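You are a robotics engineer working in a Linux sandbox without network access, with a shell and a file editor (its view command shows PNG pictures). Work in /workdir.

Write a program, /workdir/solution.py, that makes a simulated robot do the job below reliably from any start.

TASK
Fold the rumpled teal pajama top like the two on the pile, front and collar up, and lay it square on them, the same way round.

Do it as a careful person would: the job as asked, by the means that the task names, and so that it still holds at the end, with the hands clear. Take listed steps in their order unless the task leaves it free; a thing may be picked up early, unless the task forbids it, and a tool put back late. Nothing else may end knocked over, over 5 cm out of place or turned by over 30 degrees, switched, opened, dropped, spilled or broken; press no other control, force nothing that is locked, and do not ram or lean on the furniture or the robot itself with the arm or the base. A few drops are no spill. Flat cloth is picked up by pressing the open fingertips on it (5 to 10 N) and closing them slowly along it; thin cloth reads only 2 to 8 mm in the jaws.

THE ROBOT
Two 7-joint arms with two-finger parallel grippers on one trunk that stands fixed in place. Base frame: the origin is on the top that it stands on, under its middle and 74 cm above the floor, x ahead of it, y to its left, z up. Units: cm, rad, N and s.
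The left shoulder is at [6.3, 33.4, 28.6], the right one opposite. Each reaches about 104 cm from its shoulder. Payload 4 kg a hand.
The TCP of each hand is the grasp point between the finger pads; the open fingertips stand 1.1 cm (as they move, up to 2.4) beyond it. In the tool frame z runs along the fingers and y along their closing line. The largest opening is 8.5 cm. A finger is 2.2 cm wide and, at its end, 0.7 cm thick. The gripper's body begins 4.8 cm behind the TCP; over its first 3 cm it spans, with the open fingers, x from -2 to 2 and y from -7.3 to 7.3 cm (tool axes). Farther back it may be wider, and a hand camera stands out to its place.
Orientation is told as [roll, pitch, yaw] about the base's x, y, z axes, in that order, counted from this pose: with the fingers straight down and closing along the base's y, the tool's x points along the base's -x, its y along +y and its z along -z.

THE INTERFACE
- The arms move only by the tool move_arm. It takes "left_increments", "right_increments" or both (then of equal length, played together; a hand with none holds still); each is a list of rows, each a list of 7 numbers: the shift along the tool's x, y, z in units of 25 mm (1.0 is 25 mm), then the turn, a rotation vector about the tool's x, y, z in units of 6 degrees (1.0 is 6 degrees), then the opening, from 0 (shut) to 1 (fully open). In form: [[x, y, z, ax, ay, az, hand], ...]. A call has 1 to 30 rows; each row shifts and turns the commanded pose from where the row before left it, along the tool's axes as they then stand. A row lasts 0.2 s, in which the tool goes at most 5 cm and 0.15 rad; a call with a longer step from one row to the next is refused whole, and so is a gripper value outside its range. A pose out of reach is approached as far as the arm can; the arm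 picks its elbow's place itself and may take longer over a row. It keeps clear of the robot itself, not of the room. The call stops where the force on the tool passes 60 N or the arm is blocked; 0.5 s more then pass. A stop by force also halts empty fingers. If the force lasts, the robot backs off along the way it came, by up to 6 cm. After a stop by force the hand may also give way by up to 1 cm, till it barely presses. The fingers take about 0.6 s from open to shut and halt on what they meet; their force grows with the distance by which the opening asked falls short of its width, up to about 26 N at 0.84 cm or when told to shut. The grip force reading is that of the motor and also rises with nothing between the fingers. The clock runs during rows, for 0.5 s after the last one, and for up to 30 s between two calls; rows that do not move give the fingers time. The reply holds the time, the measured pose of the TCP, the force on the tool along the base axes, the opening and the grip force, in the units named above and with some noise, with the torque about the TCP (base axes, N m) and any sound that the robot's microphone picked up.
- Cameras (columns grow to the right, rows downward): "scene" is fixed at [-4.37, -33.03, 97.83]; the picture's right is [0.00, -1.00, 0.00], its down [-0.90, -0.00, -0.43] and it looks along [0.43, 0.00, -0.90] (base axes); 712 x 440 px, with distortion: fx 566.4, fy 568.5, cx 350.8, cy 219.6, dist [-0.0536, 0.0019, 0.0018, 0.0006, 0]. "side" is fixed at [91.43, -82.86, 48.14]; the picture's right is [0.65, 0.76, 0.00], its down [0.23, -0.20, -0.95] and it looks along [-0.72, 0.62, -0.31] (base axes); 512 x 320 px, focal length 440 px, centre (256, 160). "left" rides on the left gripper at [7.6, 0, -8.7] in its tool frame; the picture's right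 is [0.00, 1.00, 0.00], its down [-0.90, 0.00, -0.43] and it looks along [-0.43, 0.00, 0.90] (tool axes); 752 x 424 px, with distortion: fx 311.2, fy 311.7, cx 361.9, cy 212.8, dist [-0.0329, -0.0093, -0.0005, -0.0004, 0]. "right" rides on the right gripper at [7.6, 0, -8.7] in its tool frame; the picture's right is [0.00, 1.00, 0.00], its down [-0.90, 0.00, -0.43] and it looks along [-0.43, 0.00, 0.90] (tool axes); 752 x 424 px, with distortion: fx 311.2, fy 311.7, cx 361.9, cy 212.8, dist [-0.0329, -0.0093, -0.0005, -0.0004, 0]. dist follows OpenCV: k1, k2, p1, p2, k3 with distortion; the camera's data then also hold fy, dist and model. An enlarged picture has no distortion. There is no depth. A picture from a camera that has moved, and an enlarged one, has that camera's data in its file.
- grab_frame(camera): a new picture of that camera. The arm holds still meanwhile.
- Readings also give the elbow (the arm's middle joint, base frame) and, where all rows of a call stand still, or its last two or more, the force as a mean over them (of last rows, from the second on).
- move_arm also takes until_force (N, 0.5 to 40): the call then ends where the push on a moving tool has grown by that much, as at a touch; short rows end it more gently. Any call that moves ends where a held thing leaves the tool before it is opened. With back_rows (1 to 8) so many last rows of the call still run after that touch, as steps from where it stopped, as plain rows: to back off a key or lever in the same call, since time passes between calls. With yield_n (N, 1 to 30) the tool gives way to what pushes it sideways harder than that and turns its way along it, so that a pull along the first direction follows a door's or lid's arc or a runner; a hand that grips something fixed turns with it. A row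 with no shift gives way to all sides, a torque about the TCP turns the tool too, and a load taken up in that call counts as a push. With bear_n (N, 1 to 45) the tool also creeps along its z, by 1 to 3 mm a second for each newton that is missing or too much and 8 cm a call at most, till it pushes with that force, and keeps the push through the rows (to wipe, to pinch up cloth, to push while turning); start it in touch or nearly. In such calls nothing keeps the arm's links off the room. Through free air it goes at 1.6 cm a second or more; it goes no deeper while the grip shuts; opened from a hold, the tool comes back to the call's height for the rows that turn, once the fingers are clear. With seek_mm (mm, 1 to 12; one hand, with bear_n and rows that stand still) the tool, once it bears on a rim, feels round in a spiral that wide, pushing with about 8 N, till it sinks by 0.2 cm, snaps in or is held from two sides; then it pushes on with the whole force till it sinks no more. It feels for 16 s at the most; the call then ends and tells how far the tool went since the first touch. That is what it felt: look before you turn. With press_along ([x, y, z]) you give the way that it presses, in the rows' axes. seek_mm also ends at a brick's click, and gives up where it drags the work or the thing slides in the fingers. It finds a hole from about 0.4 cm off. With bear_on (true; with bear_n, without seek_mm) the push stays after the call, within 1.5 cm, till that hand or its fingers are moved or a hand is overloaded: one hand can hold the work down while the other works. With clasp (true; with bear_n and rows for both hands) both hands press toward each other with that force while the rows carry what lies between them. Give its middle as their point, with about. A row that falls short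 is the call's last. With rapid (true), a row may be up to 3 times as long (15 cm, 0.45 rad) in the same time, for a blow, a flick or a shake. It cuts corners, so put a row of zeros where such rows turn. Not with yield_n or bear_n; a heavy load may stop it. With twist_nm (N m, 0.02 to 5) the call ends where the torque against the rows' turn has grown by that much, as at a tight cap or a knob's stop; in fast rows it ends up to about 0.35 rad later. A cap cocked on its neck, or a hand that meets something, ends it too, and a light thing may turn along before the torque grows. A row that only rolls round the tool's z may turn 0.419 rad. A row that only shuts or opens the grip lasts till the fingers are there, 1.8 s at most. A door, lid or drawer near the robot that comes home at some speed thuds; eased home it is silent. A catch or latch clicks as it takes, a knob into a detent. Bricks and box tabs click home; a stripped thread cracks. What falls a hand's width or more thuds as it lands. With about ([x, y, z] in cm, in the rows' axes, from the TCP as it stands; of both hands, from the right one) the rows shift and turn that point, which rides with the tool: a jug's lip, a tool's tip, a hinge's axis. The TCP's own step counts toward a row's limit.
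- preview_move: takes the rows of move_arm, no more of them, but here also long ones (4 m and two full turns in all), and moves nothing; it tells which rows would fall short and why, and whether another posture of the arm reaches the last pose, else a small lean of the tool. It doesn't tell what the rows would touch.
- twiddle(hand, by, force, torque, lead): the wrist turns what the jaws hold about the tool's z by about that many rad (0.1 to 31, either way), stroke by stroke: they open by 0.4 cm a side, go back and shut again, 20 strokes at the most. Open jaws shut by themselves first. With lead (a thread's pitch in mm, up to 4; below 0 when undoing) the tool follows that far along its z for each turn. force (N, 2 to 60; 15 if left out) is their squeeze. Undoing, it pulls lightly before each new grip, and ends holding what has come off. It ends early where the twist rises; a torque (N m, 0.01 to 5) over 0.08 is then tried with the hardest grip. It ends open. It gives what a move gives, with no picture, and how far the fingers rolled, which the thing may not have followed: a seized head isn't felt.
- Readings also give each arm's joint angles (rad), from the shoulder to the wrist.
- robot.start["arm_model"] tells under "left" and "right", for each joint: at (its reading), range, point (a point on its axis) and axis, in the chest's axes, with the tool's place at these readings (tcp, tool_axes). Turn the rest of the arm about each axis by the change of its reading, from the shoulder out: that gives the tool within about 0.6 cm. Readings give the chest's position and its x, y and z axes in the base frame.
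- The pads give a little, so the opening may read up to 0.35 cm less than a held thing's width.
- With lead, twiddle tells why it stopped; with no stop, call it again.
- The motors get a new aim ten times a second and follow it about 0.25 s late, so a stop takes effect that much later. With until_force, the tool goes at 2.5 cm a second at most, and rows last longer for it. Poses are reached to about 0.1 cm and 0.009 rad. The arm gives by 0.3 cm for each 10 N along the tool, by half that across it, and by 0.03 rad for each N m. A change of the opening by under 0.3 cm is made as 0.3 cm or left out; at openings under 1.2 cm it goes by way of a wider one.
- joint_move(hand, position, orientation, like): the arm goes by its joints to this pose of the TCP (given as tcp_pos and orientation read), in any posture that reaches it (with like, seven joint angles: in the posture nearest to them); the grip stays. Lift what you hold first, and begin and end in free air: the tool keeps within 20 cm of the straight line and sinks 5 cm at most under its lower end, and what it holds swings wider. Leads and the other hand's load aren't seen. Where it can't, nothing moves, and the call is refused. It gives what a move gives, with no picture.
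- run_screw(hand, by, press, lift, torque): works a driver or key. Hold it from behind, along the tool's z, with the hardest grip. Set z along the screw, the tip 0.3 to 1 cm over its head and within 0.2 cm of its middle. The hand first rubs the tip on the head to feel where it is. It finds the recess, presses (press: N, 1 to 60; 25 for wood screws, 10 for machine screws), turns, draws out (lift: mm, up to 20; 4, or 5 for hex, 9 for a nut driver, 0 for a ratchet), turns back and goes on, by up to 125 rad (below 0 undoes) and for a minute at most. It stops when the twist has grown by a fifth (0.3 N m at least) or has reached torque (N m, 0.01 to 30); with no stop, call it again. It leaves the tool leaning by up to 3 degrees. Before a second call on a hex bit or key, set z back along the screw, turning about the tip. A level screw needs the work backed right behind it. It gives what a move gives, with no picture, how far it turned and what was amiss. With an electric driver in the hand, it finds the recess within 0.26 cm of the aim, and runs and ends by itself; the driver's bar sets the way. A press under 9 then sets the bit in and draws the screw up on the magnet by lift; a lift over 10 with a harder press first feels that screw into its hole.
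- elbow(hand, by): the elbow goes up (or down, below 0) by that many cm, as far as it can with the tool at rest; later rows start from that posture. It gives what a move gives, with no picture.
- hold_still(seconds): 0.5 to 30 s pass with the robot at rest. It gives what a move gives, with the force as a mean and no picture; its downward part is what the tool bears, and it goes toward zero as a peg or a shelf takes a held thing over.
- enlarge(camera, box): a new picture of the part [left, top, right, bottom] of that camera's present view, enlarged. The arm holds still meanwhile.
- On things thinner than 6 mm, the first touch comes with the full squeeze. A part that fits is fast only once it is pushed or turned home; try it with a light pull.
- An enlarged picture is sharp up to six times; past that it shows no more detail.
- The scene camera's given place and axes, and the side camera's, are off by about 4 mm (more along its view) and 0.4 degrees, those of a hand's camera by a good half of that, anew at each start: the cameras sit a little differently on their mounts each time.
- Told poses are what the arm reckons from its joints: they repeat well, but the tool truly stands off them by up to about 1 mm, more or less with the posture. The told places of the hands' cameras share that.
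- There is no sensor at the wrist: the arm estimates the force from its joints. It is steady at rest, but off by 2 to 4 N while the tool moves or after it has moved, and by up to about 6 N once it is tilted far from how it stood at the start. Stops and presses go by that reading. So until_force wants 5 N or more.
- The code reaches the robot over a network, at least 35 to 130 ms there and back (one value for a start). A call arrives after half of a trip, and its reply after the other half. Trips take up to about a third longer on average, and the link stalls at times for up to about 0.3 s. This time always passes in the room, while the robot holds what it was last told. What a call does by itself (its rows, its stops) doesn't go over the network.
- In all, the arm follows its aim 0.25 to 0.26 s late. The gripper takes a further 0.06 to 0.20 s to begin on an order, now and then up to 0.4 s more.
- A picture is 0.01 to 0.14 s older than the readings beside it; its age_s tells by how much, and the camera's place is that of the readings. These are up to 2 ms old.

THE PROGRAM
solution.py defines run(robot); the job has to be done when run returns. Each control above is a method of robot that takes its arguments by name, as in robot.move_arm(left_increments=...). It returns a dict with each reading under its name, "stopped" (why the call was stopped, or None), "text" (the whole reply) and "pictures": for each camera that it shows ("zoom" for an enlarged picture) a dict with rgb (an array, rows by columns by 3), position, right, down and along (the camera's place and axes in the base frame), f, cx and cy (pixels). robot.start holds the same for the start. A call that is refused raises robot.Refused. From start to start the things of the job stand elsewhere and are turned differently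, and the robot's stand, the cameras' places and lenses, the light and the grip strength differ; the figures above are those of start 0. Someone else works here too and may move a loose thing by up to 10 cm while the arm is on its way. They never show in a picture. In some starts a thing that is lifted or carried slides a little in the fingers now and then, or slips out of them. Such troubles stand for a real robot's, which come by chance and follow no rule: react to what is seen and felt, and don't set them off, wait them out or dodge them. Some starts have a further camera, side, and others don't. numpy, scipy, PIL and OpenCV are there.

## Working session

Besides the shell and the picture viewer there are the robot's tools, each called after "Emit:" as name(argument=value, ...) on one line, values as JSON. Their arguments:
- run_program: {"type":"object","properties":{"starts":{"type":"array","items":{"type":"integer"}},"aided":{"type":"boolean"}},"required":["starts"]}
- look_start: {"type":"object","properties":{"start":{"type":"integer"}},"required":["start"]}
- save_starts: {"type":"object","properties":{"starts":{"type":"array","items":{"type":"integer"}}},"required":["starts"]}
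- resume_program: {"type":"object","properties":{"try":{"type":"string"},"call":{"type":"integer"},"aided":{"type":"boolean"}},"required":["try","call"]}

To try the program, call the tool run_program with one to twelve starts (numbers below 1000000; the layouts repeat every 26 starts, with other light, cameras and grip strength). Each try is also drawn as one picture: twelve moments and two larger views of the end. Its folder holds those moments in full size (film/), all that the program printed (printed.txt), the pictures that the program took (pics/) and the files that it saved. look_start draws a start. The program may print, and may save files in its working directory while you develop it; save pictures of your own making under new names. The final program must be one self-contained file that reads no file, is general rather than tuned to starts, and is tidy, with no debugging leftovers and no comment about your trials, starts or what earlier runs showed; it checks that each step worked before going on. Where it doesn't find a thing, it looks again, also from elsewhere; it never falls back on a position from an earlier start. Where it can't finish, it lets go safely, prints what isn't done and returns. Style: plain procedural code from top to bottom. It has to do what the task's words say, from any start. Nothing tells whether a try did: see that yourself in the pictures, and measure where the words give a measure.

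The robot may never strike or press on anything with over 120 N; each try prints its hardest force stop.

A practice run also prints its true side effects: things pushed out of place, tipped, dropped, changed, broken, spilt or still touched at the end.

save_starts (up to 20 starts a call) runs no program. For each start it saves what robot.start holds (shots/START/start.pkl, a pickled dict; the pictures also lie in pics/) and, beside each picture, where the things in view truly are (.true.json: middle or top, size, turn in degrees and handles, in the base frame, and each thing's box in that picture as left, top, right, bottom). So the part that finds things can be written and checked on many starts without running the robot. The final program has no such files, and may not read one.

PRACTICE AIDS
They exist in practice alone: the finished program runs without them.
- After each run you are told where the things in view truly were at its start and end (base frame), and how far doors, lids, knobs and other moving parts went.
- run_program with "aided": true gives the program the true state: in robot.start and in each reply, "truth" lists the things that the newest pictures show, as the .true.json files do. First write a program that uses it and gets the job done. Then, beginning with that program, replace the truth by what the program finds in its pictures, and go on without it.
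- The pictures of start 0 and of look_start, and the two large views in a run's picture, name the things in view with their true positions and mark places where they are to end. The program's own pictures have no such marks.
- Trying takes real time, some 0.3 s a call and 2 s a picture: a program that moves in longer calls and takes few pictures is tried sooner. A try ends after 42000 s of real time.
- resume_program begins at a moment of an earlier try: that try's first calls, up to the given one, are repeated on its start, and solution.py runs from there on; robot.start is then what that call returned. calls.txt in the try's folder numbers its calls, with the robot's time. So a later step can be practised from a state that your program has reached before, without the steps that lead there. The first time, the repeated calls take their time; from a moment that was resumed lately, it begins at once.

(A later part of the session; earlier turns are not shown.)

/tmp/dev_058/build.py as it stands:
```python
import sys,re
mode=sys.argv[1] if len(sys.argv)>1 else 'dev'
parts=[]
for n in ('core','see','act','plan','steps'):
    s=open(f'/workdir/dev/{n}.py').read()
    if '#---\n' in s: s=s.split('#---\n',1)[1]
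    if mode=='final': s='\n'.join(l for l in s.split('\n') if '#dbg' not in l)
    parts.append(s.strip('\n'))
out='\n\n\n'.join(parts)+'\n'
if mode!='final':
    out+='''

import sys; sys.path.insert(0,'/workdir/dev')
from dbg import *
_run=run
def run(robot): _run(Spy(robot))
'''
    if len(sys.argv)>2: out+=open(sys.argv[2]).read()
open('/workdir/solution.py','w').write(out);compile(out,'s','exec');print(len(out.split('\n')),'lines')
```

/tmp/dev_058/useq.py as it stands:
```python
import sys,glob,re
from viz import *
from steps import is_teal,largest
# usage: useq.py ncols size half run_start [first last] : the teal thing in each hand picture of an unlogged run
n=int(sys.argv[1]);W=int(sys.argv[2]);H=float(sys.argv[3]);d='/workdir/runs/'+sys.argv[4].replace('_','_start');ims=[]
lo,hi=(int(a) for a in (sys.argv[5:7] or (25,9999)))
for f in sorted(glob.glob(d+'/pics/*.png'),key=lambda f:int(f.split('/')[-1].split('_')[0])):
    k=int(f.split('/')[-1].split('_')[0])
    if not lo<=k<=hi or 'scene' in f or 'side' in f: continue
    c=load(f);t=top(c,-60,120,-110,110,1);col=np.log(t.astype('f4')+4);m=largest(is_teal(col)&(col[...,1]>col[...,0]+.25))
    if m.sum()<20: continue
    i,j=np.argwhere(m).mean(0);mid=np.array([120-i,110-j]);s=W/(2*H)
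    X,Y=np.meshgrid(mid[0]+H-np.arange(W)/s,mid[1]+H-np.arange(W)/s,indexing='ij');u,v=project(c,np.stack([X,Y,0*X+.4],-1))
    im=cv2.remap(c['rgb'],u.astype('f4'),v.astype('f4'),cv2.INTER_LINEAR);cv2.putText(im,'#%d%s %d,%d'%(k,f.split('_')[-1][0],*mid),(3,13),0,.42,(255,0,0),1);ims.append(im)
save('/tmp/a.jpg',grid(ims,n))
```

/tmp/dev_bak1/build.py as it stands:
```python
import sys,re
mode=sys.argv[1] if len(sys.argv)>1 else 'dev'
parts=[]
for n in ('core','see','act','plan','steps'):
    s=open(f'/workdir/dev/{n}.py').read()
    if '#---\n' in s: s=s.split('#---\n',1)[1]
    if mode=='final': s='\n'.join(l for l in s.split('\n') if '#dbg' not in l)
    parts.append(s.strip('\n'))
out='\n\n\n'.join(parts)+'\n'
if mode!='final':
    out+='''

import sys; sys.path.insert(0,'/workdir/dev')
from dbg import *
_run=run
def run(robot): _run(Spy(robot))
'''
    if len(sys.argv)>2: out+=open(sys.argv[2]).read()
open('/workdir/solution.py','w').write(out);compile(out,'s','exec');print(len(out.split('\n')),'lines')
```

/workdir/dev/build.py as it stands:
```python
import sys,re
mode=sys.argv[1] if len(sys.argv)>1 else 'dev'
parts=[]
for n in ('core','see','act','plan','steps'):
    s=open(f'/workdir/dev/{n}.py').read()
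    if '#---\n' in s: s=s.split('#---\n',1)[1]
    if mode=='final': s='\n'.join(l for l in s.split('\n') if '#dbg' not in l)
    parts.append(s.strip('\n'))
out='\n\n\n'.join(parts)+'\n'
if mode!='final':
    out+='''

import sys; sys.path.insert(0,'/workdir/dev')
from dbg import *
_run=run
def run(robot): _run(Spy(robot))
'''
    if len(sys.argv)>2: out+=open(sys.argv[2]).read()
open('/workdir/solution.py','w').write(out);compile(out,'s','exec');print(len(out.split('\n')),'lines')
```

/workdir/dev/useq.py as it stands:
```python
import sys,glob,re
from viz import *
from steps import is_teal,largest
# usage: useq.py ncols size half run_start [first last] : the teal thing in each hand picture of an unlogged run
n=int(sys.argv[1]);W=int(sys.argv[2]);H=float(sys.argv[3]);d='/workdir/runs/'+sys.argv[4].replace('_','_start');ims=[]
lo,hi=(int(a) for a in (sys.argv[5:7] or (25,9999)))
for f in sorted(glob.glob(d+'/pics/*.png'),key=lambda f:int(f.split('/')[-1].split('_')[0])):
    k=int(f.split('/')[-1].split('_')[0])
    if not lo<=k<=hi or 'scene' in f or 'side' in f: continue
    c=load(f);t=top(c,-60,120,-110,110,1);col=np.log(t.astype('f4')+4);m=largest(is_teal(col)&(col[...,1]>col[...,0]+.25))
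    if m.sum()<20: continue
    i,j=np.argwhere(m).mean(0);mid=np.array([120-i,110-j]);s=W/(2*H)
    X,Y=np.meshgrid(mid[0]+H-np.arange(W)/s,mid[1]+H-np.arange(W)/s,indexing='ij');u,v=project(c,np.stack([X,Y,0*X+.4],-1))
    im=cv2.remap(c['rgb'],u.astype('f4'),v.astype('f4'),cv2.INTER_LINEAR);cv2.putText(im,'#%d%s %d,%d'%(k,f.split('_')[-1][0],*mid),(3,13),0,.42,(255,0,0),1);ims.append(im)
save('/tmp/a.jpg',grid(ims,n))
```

```bash
cd /workdir/dev; python3 build.py final; grep -c 'note(\|dbg' ../solution.py; diff /tmp/solution_062.py ../solution.py; cp ../solution.py /tmp/solution_065.py
```

```text
1363 lines
0
355c355
<     """The rectangle that best holds the smooth, wood-coloured cells.
---
>     """The rectangle that best holds the smooth, wood-coloured cells and their like beside them.
366c366,369
<         wood = (mottle < 0.028**2) & (red > -0.02) & (red < 0.45) & ((blue < -0.06) | glare) & (blue > -0.8) & (steep > 0.55)
---
>         tinted = (red > -0.02) & (red < 0.45) & ((blue < -0.06) | glare) & (blue > -0.8) & (steep > 0.55)
>         wood = tinted & (mottle < 0.028**2)
>         as_light = colour[..., 1] * blur(wood, 3) > blur(wood * (colour[..., 1] - 0.15), 3)
>         wood |= tinted & as_light & grow(blur(wood, 1.5) > 0.6, 4)
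374c377
<     return grow(best_rectangle(votes * np.where(from_beyond, 0.07, 1)), 0.5)
---
>     return distance(best_rectangle(votes * np.where(from_beyond, 0.07, 1))) < -0.6
1310c1313
<             follow_pile(rig)
---
>             rig.pile_lost = not follow_pile(rig)
1314c1317,1318
<         frame, error = stack.frame, abs(corner_errors(rig, stack.frame, stack.size)).max()
---
>         frame = stack.frame
>         error = max(abs(corner_errors(rig, frame, stack.size)).max(), abs(nearest(frame[2] - rig.pile[2], 0, 360)) / 3.5)
1344c1348
<             return None
---
>             return "the pile was not found again, so the folded top may not lie square on it" if rig.pile_lost else None
1351c1355
<                           pose={hand: read_pose(robot.start, hand, robot.start[hand + "_finger_gap"]) for hand in HANDS})
---
>                           pile_lost=False, pose={hand: read_pose(robot.start, hand, robot.start[hand + "_finger_gap"]) for hand in HANDS})
```

Emit:
run_program(starts=[172,173,174,176,177,178])

```text
start 172: the program ran to its end; ended at 421 s after 138 calls; force stops 0; side effects: none; picture: runs/065_start172/film.png
truly, at the start (base frame, cm): teal pajama top middle [23.0, -14.1, 2.2], its own corners (two of the hem, then the upper outer ends) [[27.1, -17.9, 0.3], [22.3, -14.0, 0.2], [27.4, -8.7, 0.1], [14.1, -22.7, 0.2]], the middle of its top edge [17.9, -11.3, 0.2], 22% lying open; folded pajama top middle [52.7, -21.4, 3.1], turned 1.0 degrees; folded pajama top middle [52.6, -20.6, 1.0], turned -1.0 degrees
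truly, at the end (base frame, cm): teal pajama top middle [52.4, -22.6, 5.3], its own corners (two of the hem, then the upper outer ends) [[49.3, -17.2, 5.0], [54.6, -16.7, 4.7], [55.8, -15.3, 4.5], [55.1, -18.9, 5.7]], the middle of its top edge [52.2, -9.2, 3.5], 30% lying open; folded pajama top middle [52.7, -21.4, 3.1], turned 1.0 degrees; folded pajama top middle [52.6, -20.6, 1.0], turned -1.0 degrees
The top lies folded on the pile.

start 173: the program ran to its end; ended at 3874 s after 1169 calls; force stops 0; side effects: none; picture: runs/065_start173/film.png
truly, at the start (base frame, cm): teal pajama top middle [54.6, 45.9, 2.2], its own corners (two of the hem, then the upper outer ends) [[57.3, 50.8, 0.3], [54.6, 45.2, 0.2], [48.3, 49.0, 0.1], [65.0, 39.2, 0.2]], the middle of its top edge [53.0, 40.4, 0.2], 22% lying open; folded pajama top middle [45.0, 70.1, 3.1], turned 136.0 degrees; folded pajama top middle [44.6, 69.4, 1.0], turned 134.0 degrees
truly, at the end (base frame, cm): teal pajama top middle [45.8, 70.9, 5.5], its own corners (two of the hem, then the upper outer ends) [[44.3, 63.1, 5.1], [36.8, 73.0, 6.4], [45.2, 66.6, 5.1], [40.5, 70.4, 6.2]], the middle of its top edge [36.6, 64.8, 4.3], 29% lying open; folded pajama top middle [45.0, 70.1, 3.1], turned 136.0 degrees; folded pajama top middle [44.6, 69.4, 1.0], turned 134.0 degrees
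Not done: the top does not lie neatly folded on the pile

start 174: the program ran to its end; ended at 1889 s after 572 calls; force stops 0; side effects: none; picture: runs/065_start174/film.png
truly, at the start (base frame, cm): teal pajama top middle [59.6, -45.7, 2.2], its own corners (two of the hem, then the upper outer ends) [[63.8, -49.3, 0.3], [58.9, -45.5, 0.2], [63.9, -40.1, 0.1], [50.9, -54.4, 0.2]], the middle of its top edge [54.5, -42.9, 0.2], 22% lying open
truly, at the end (base frame, cm): teal pajama top middle [85.7, -32.1, 5.4], its own corners (two of the hem, then the upper outer ends) [[81.2, -28.4, 4.5], [84.2, -24.8, 4.6], [82.5, -28.0, 4.6], [77.5, -29.0, 4.2]], the middle of its top edge [77.4, -22.7, 4.3], 30% lying open; folded pajama top middle [84.2, -30.8, 3.1], turned 46.0 degrees; folded pajama top middle [83.6, -30.4, 1.0], turned 44.0 degrees
The top lies folded on the pile.

start 176: the program ran to its end; ended at 428 s after 137 calls; force stops 0; side effects: none; picture: runs/065_start176/film.png
truly, at the start (base frame, cm): teal pajama top middle [51.2, -5.7, 2.2], its own corners (two of the hem, then the upper outer ends) [[56.6, -4.6, 0.3], [50.6, -6.1, 0.2], [49.4, 1.1, 0.1], [52.8, -17.9, 0.2]], the middle of its top edge [45.9, -8.0, 0.2], 22% lying open; folded pajama top middle [56.4, 27.7, 3.1], turned 91.0 degrees; folded pajama top middle [55.6, 27.6, 1.0], turned 89.0 degrees
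truly, at the end (base frame, cm): teal pajama top middle [56.8, 27.6, 5.4], its own corners (two of the hem, then the upper outer ends) [[50.5, 23.0, 5.2], [49.8, 31.1, 5.0], [55.1, 27.7, 4.7], [53.5, 27.7, 5.9]], the middle of its top edge [44.4, 28.2, 3.8], 29% lying open; folded pajama top middle [56.4, 27.7, 3.1], turned 91.0 degrees; folded pajama top middle [55.6, 27.6, 1.0], turned 89.0 degrees
The top lies folded on the pile.

start 177: the program ran to its end; ended at 672 s after 197 calls; force stops 0; side effects: none; picture: runs/065_start177/film.png
truly, at the start (base frame, cm): teal pajama top middle [61.5, -46.3, 2.2], its own corners (two of the hem, then the upper outer ends) [[67.0, -46.4, 0.3], [60.8, -46.6, 0.2], [61.2, -39.3, 0.1], [60.3, -58.6, 0.2]], the middle of its top edge [55.8, -47.4, 0.2], 22% lying open
truly, at the end (base frame, cm): teal pajama top middle [80.9, -27.8, 5.3], its own corners (two of the hem, then the upper outer ends) [[73.5, -27.6, 5.1], [79.3, -23.0, 5.2], [74.3, -27.3, 5.0], [79.1, -21.4, 5.7]], the middle of its top edge [72.6, -19.1, 4.2], 30% lying open; folded pajama top middle [80.7, -27.3, 3.1], turned 46.0 degrees; folded pajama top middle [80.0, -26.9, 1.0], turned 44.0 degrees
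The top lies folded on the pile.

start 178: the program ran to its end; ended at 546 s after 171 calls; force stops 0; side effects: none; picture: runs/065_start178/film.png
truly, at the start (base frame, cm): teal pajama top middle [60.6, -48.6, 2.2], its own corners (two of the hem, then the upper outer ends) [[65.9, -50.2, 0.3], [59.9, -48.7, 0.2], [62.3, -41.8, 0.1], [56.1, -60.0, 0.2]], the middle of its top edge [54.8, -48.1, 0.2], 22% lying open; folded pajama top middle [77.1, -30.9, 3.1], turned 46.0 degrees; folded pajama top middle [76.5, -30.4, 1.0], turned 44.0 degrees
truly, at the end (base frame, cm): teal pajama top middle [78.2, -31.6, 5.4], its own corners (two of the hem, then the upper outer ends) [[70.3, -29.4, 5.0], [74.5, -23.3, 5.1], [82.9, -26.4, 5.5], [73.9, -29.5, 4.6]], the middle of its top edge [70.9, -22.6, 4.3], 29% lying open; folded pajama top middle [77.1, -30.9, 3.1], turned 46.0 degrees; folded pajama top middle [76.5, -30.4, 1.0], turned 44.0 degrees
The top lies folded on the pile.
```

```bash
cd /workdir/dev; python3 useq.py 20 98 34 065_173; cp /tmp/a.jpg /tmp/b.jpg; python3 fst.py 065_172:52.7:-21.4:91 065_173:45:70.1:226 065_174:84.2:-30.8:136 065_176:56.4:27.7:181 065_177:80.7:-27.3:136 065_178:77.1:-30.9:136
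```

```text
065_172 size [18.3 24.4] corner err [-0.1 -0.4 -0.7 -0.3 -0.8  1.1 -0.3  1. ] flaw 0.58 collar 0.5 turn 0.3 beyond pile edges [-0.6  0.6  0.3  0.7]
065_173 size [19.8 21.5] corner err [-0.9  0.8 -0.  -0.1  0.9 -1.5  0.1 -0.6] flaw 1.20 collar 2.8 turn -2.5 beyond pile edges [ 1.  -0.   0.8  0.1]
065_174 size [19.  24.2] corner err [-0.2 -1.1 -0.1 -1.8  0.8 -0.5  0.7  0.2] flaw 0.57 collar 0.2 turn -2.2 beyond pile edges [ 0.6 -0.3 -0.   1.9]
065_176 size [18.5 23.4] corner err [ 0.6 -0.2  0.1  0.1 -0.3  0.6  0.1  0.2] flaw 0.67 collar 0.8 turn 1.1 beyond pile edges [0.2 0.2 0.5 0.5]
065_177 size [18.1 23.5] corner err [ 0.9 -0.   0.1  1.3 -1.7  1.9 -0.9  0.5] flaw 0.63 collar 1.2 turn 4.2 beyond pile edges [0.  1.1 0.6 0. ]
065_178 size [18.7 22.3] corner err [ 1.2 -0.5  1.   0.3  0.1 -0.3  0.3 -1.1] flaw 0.76 collar 1.8 turn 2.3 beyond pile edges [ 0.7 -0.5 -0.2  0.5]
```

View /tmp/a.jpg

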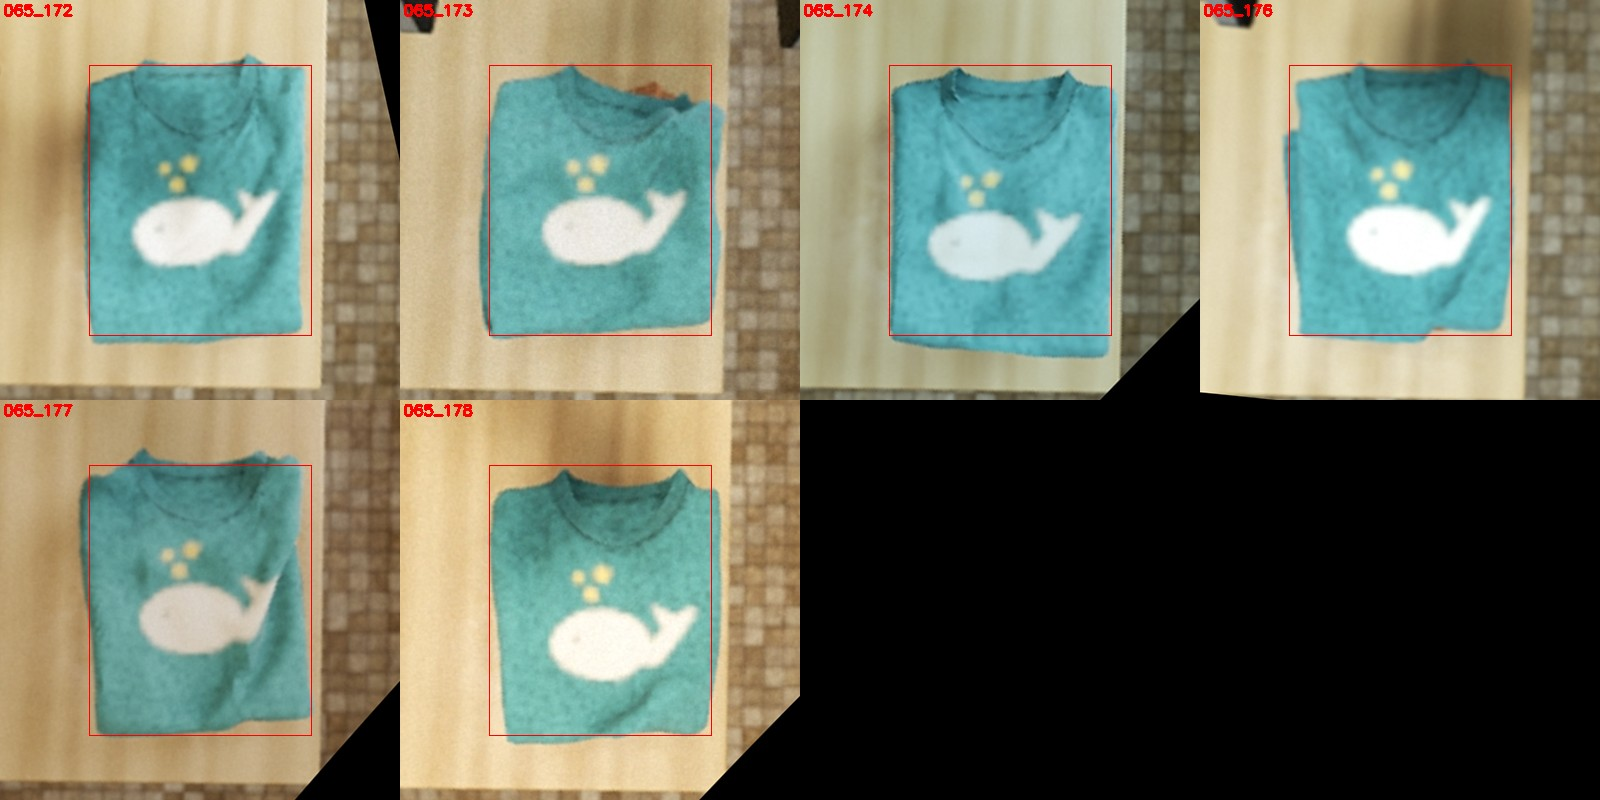

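View /tmp/b.jpg

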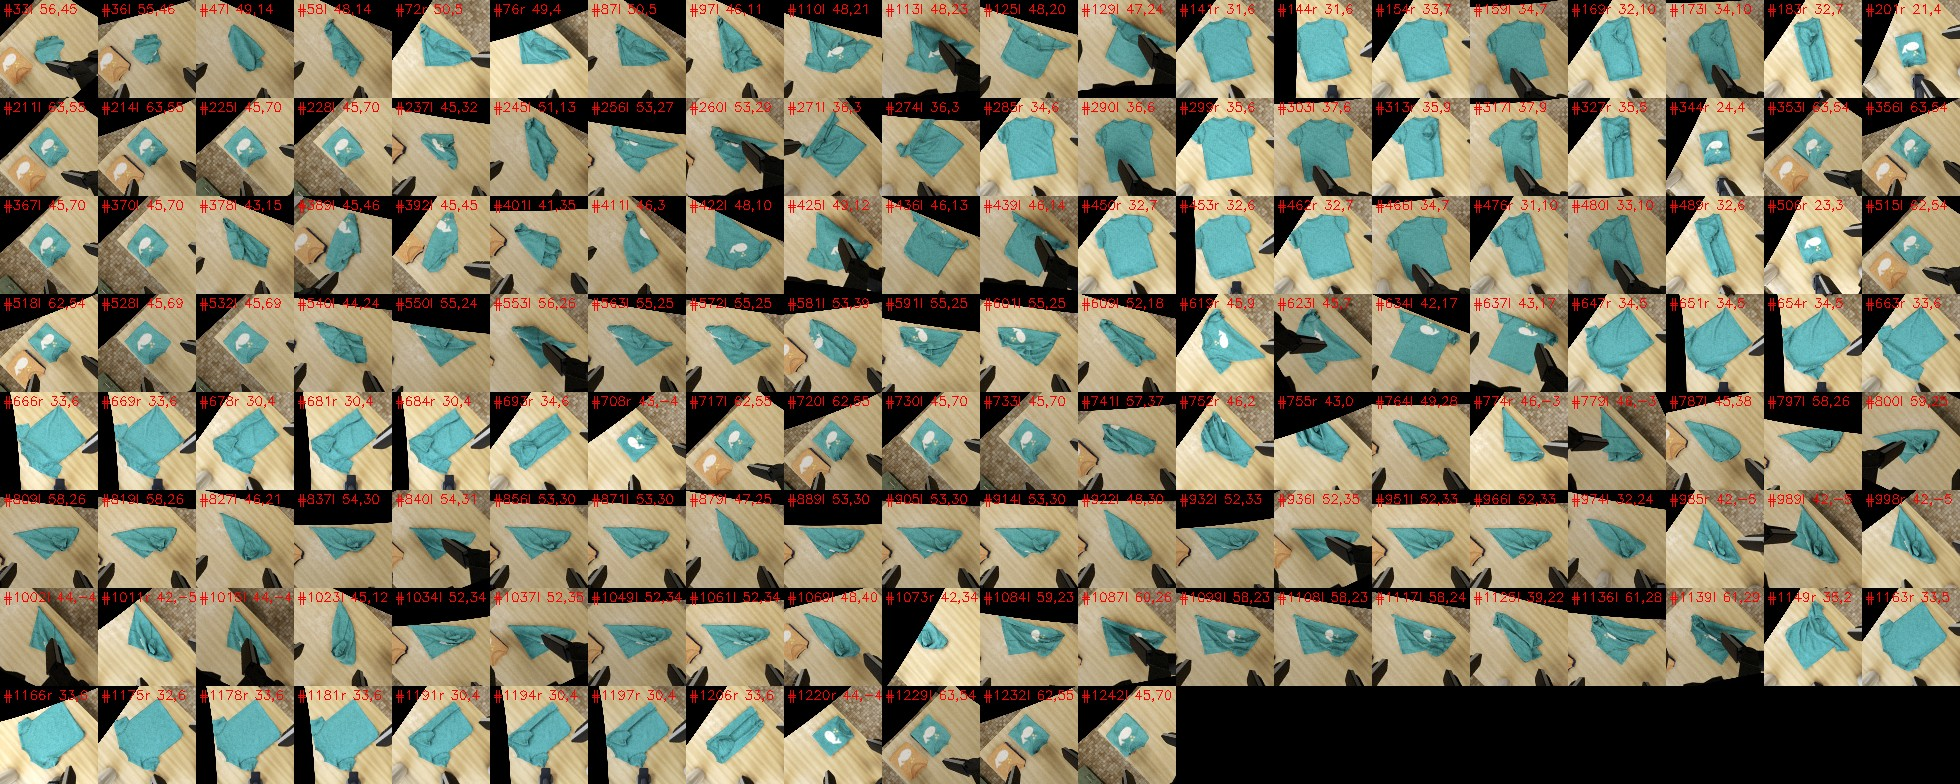

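```bash
cd /workdir/runs; for d in 065_*; do echo $d $(stat -c %y $d/solution.py $d/calls.txt $d/film.png $(ls -tr $d/pics/*.png | sed -n '1p;$p') | cut -c9-16); done; uptime; ps -eo pcpu,etime,cmd --sort=-pcpu | head -4; cmp /workdir/solution.py /tmp/solution_065.py && echo same
```

```text
065_start172 04 21:18 01 00:00 01 00:00 01 00:00 01 00:00
065_start173 04 21:18 01 00:00 01 00:00 01 00:00 01 00:00
065_start174 04 21:18 01 00:00 01 00:00 01 00:00 01 00:00
065_start176 04 21:18 01 00:00 01 00:00 01 00:00 01 00:00
065_start177 04 21:18 01 00:00 01 00:00 01 00:00 01 00:00
065_start178 04 21:18 01 00:00 01 00:00 01 00:00 01 00:00
 03:46:11 up 1 day, 20:21,  0 users,  load average: 0.04, 0.02, 0.00
%CPU     ELAPSED CMD
 0.2  1-20:21:55 /process_api --firecracker-init --addr 0.0.0.0:2024 --max-ws-buffer-size 32768 --block-local-connections --log-vsock-port 5002 --control-vsock-port 5001 --listen-vsock-port 2024 --tcp-readiness-only --auth-required
 0.1       06:18 [kdamond.0]
same
```

Emit:
run_program(starts=[156,157])

```text
start 156: the program ran to its end; ended at 427 s after 139 calls; force stops 0; side effects: none; picture: runs/066_start156/film.png
truly, at the start (base frame, cm): teal pajama top middle [30.4, -25.7, 2.2], its own corners (two of the hem, then the upper outer ends) [[31.8, -31.1, 0.3], [29.9, -25.2, 0.2], [37.1, -23.6, 0.1], [18.3, -28.0, 0.2]], the middle of its top edge [27.8, -20.6, 0.2], 22% lying open; folded pajama top middle [57.7, -26.4, 3.1], turned 1.0 degrees; folded pajama top middle [57.6, -25.6, 1.0], turned -1.0 degrees
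truly, at the end (base frame, cm): teal pajama top middle [57.5, -27.8, 5.3], its own corners (two of the hem, then the upper outer ends) [[52.7, -22.9, 5.4], [60.4, -22.4, 4.5], [61.4, -21.7, 4.6], [57.3, -21.6, 5.7]], the middle of its top edge [57.9, -15.1, 4.3], 32% lying open; folded pajama top middle [57.7, -26.4, 3.1], turned 1.0 degrees; folded pajama top middle [57.6, -25.6, 1.0], turned -1.0 degrees
The top lies folded on the pile.

start 157: the program ran to its end; ended at 1097 s after 334 calls; force stops 0; side effects: none; picture: runs/066_start157/film.png
truly, at the start (base frame, cm): teal pajama top middle [66.9, -50.0, 2.2], its own corners (two of the hem, then the upper outer ends) [[71.5, -53.2, 0.3], [66.2, -50.0, 0.2], [70.7, -44.1, 0.1], [59.1, -59.6, 0.2]], the middle of its top edge [61.6, -47.8, 0.2], 22% lying open
truly, at the end (base frame, cm): teal pajama top middle [85.4, -32.0, 5.4], its own corners (two of the hem, then the upper outer ends) [[78.5, -30.5, 5.1], [85.0, -26.0, 5.0], [81.0, -27.8, 4.6], [83.3, -25.5, 5.2]], the middle of its top edge [77.4, -22.5, 4.3], 29% lying open; folded pajama top middle [84.2, -30.8, 3.1], turned 46.0 degrees; folded pajama top middle [83.6, -30.4, 1.0], turned 44.0 degrees
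The top lies folded on the pile.
```

```bash
cd /workdir/dev; timeout 120 python3 fst.py 066_156:57.7:-26.4:91 066_157:84.2:-30.8:136; cmp ../solution.py ../runs/066_start157/solution.py && echo same
```

```text
066_156 size [19.6 23.9] corner err [ 0.4 -1.   1.   0.3 -0.5  1.2 -1.2 -0. ] flaw 0.76 collar 1.8 turn 3.7 beyond pile edges [0.5 0.5 1.1 0.8]
066_157 size [18.3 23.8] corner err [ 0.3 -0.8 -0.4 -1.1 -0.  -0.2  0.6  0.1] flaw 0.56 collar 0.8 turn -0.8 beyond pile edges [ 0.1 -0.1 -0.   1.4]
same
```

View /tmp/a.jpg

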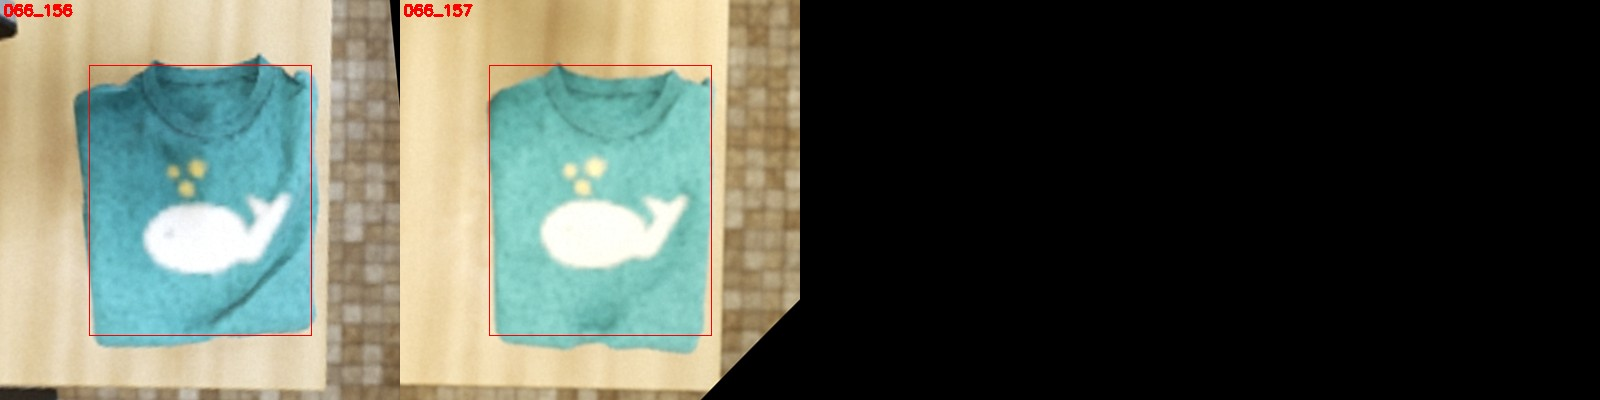

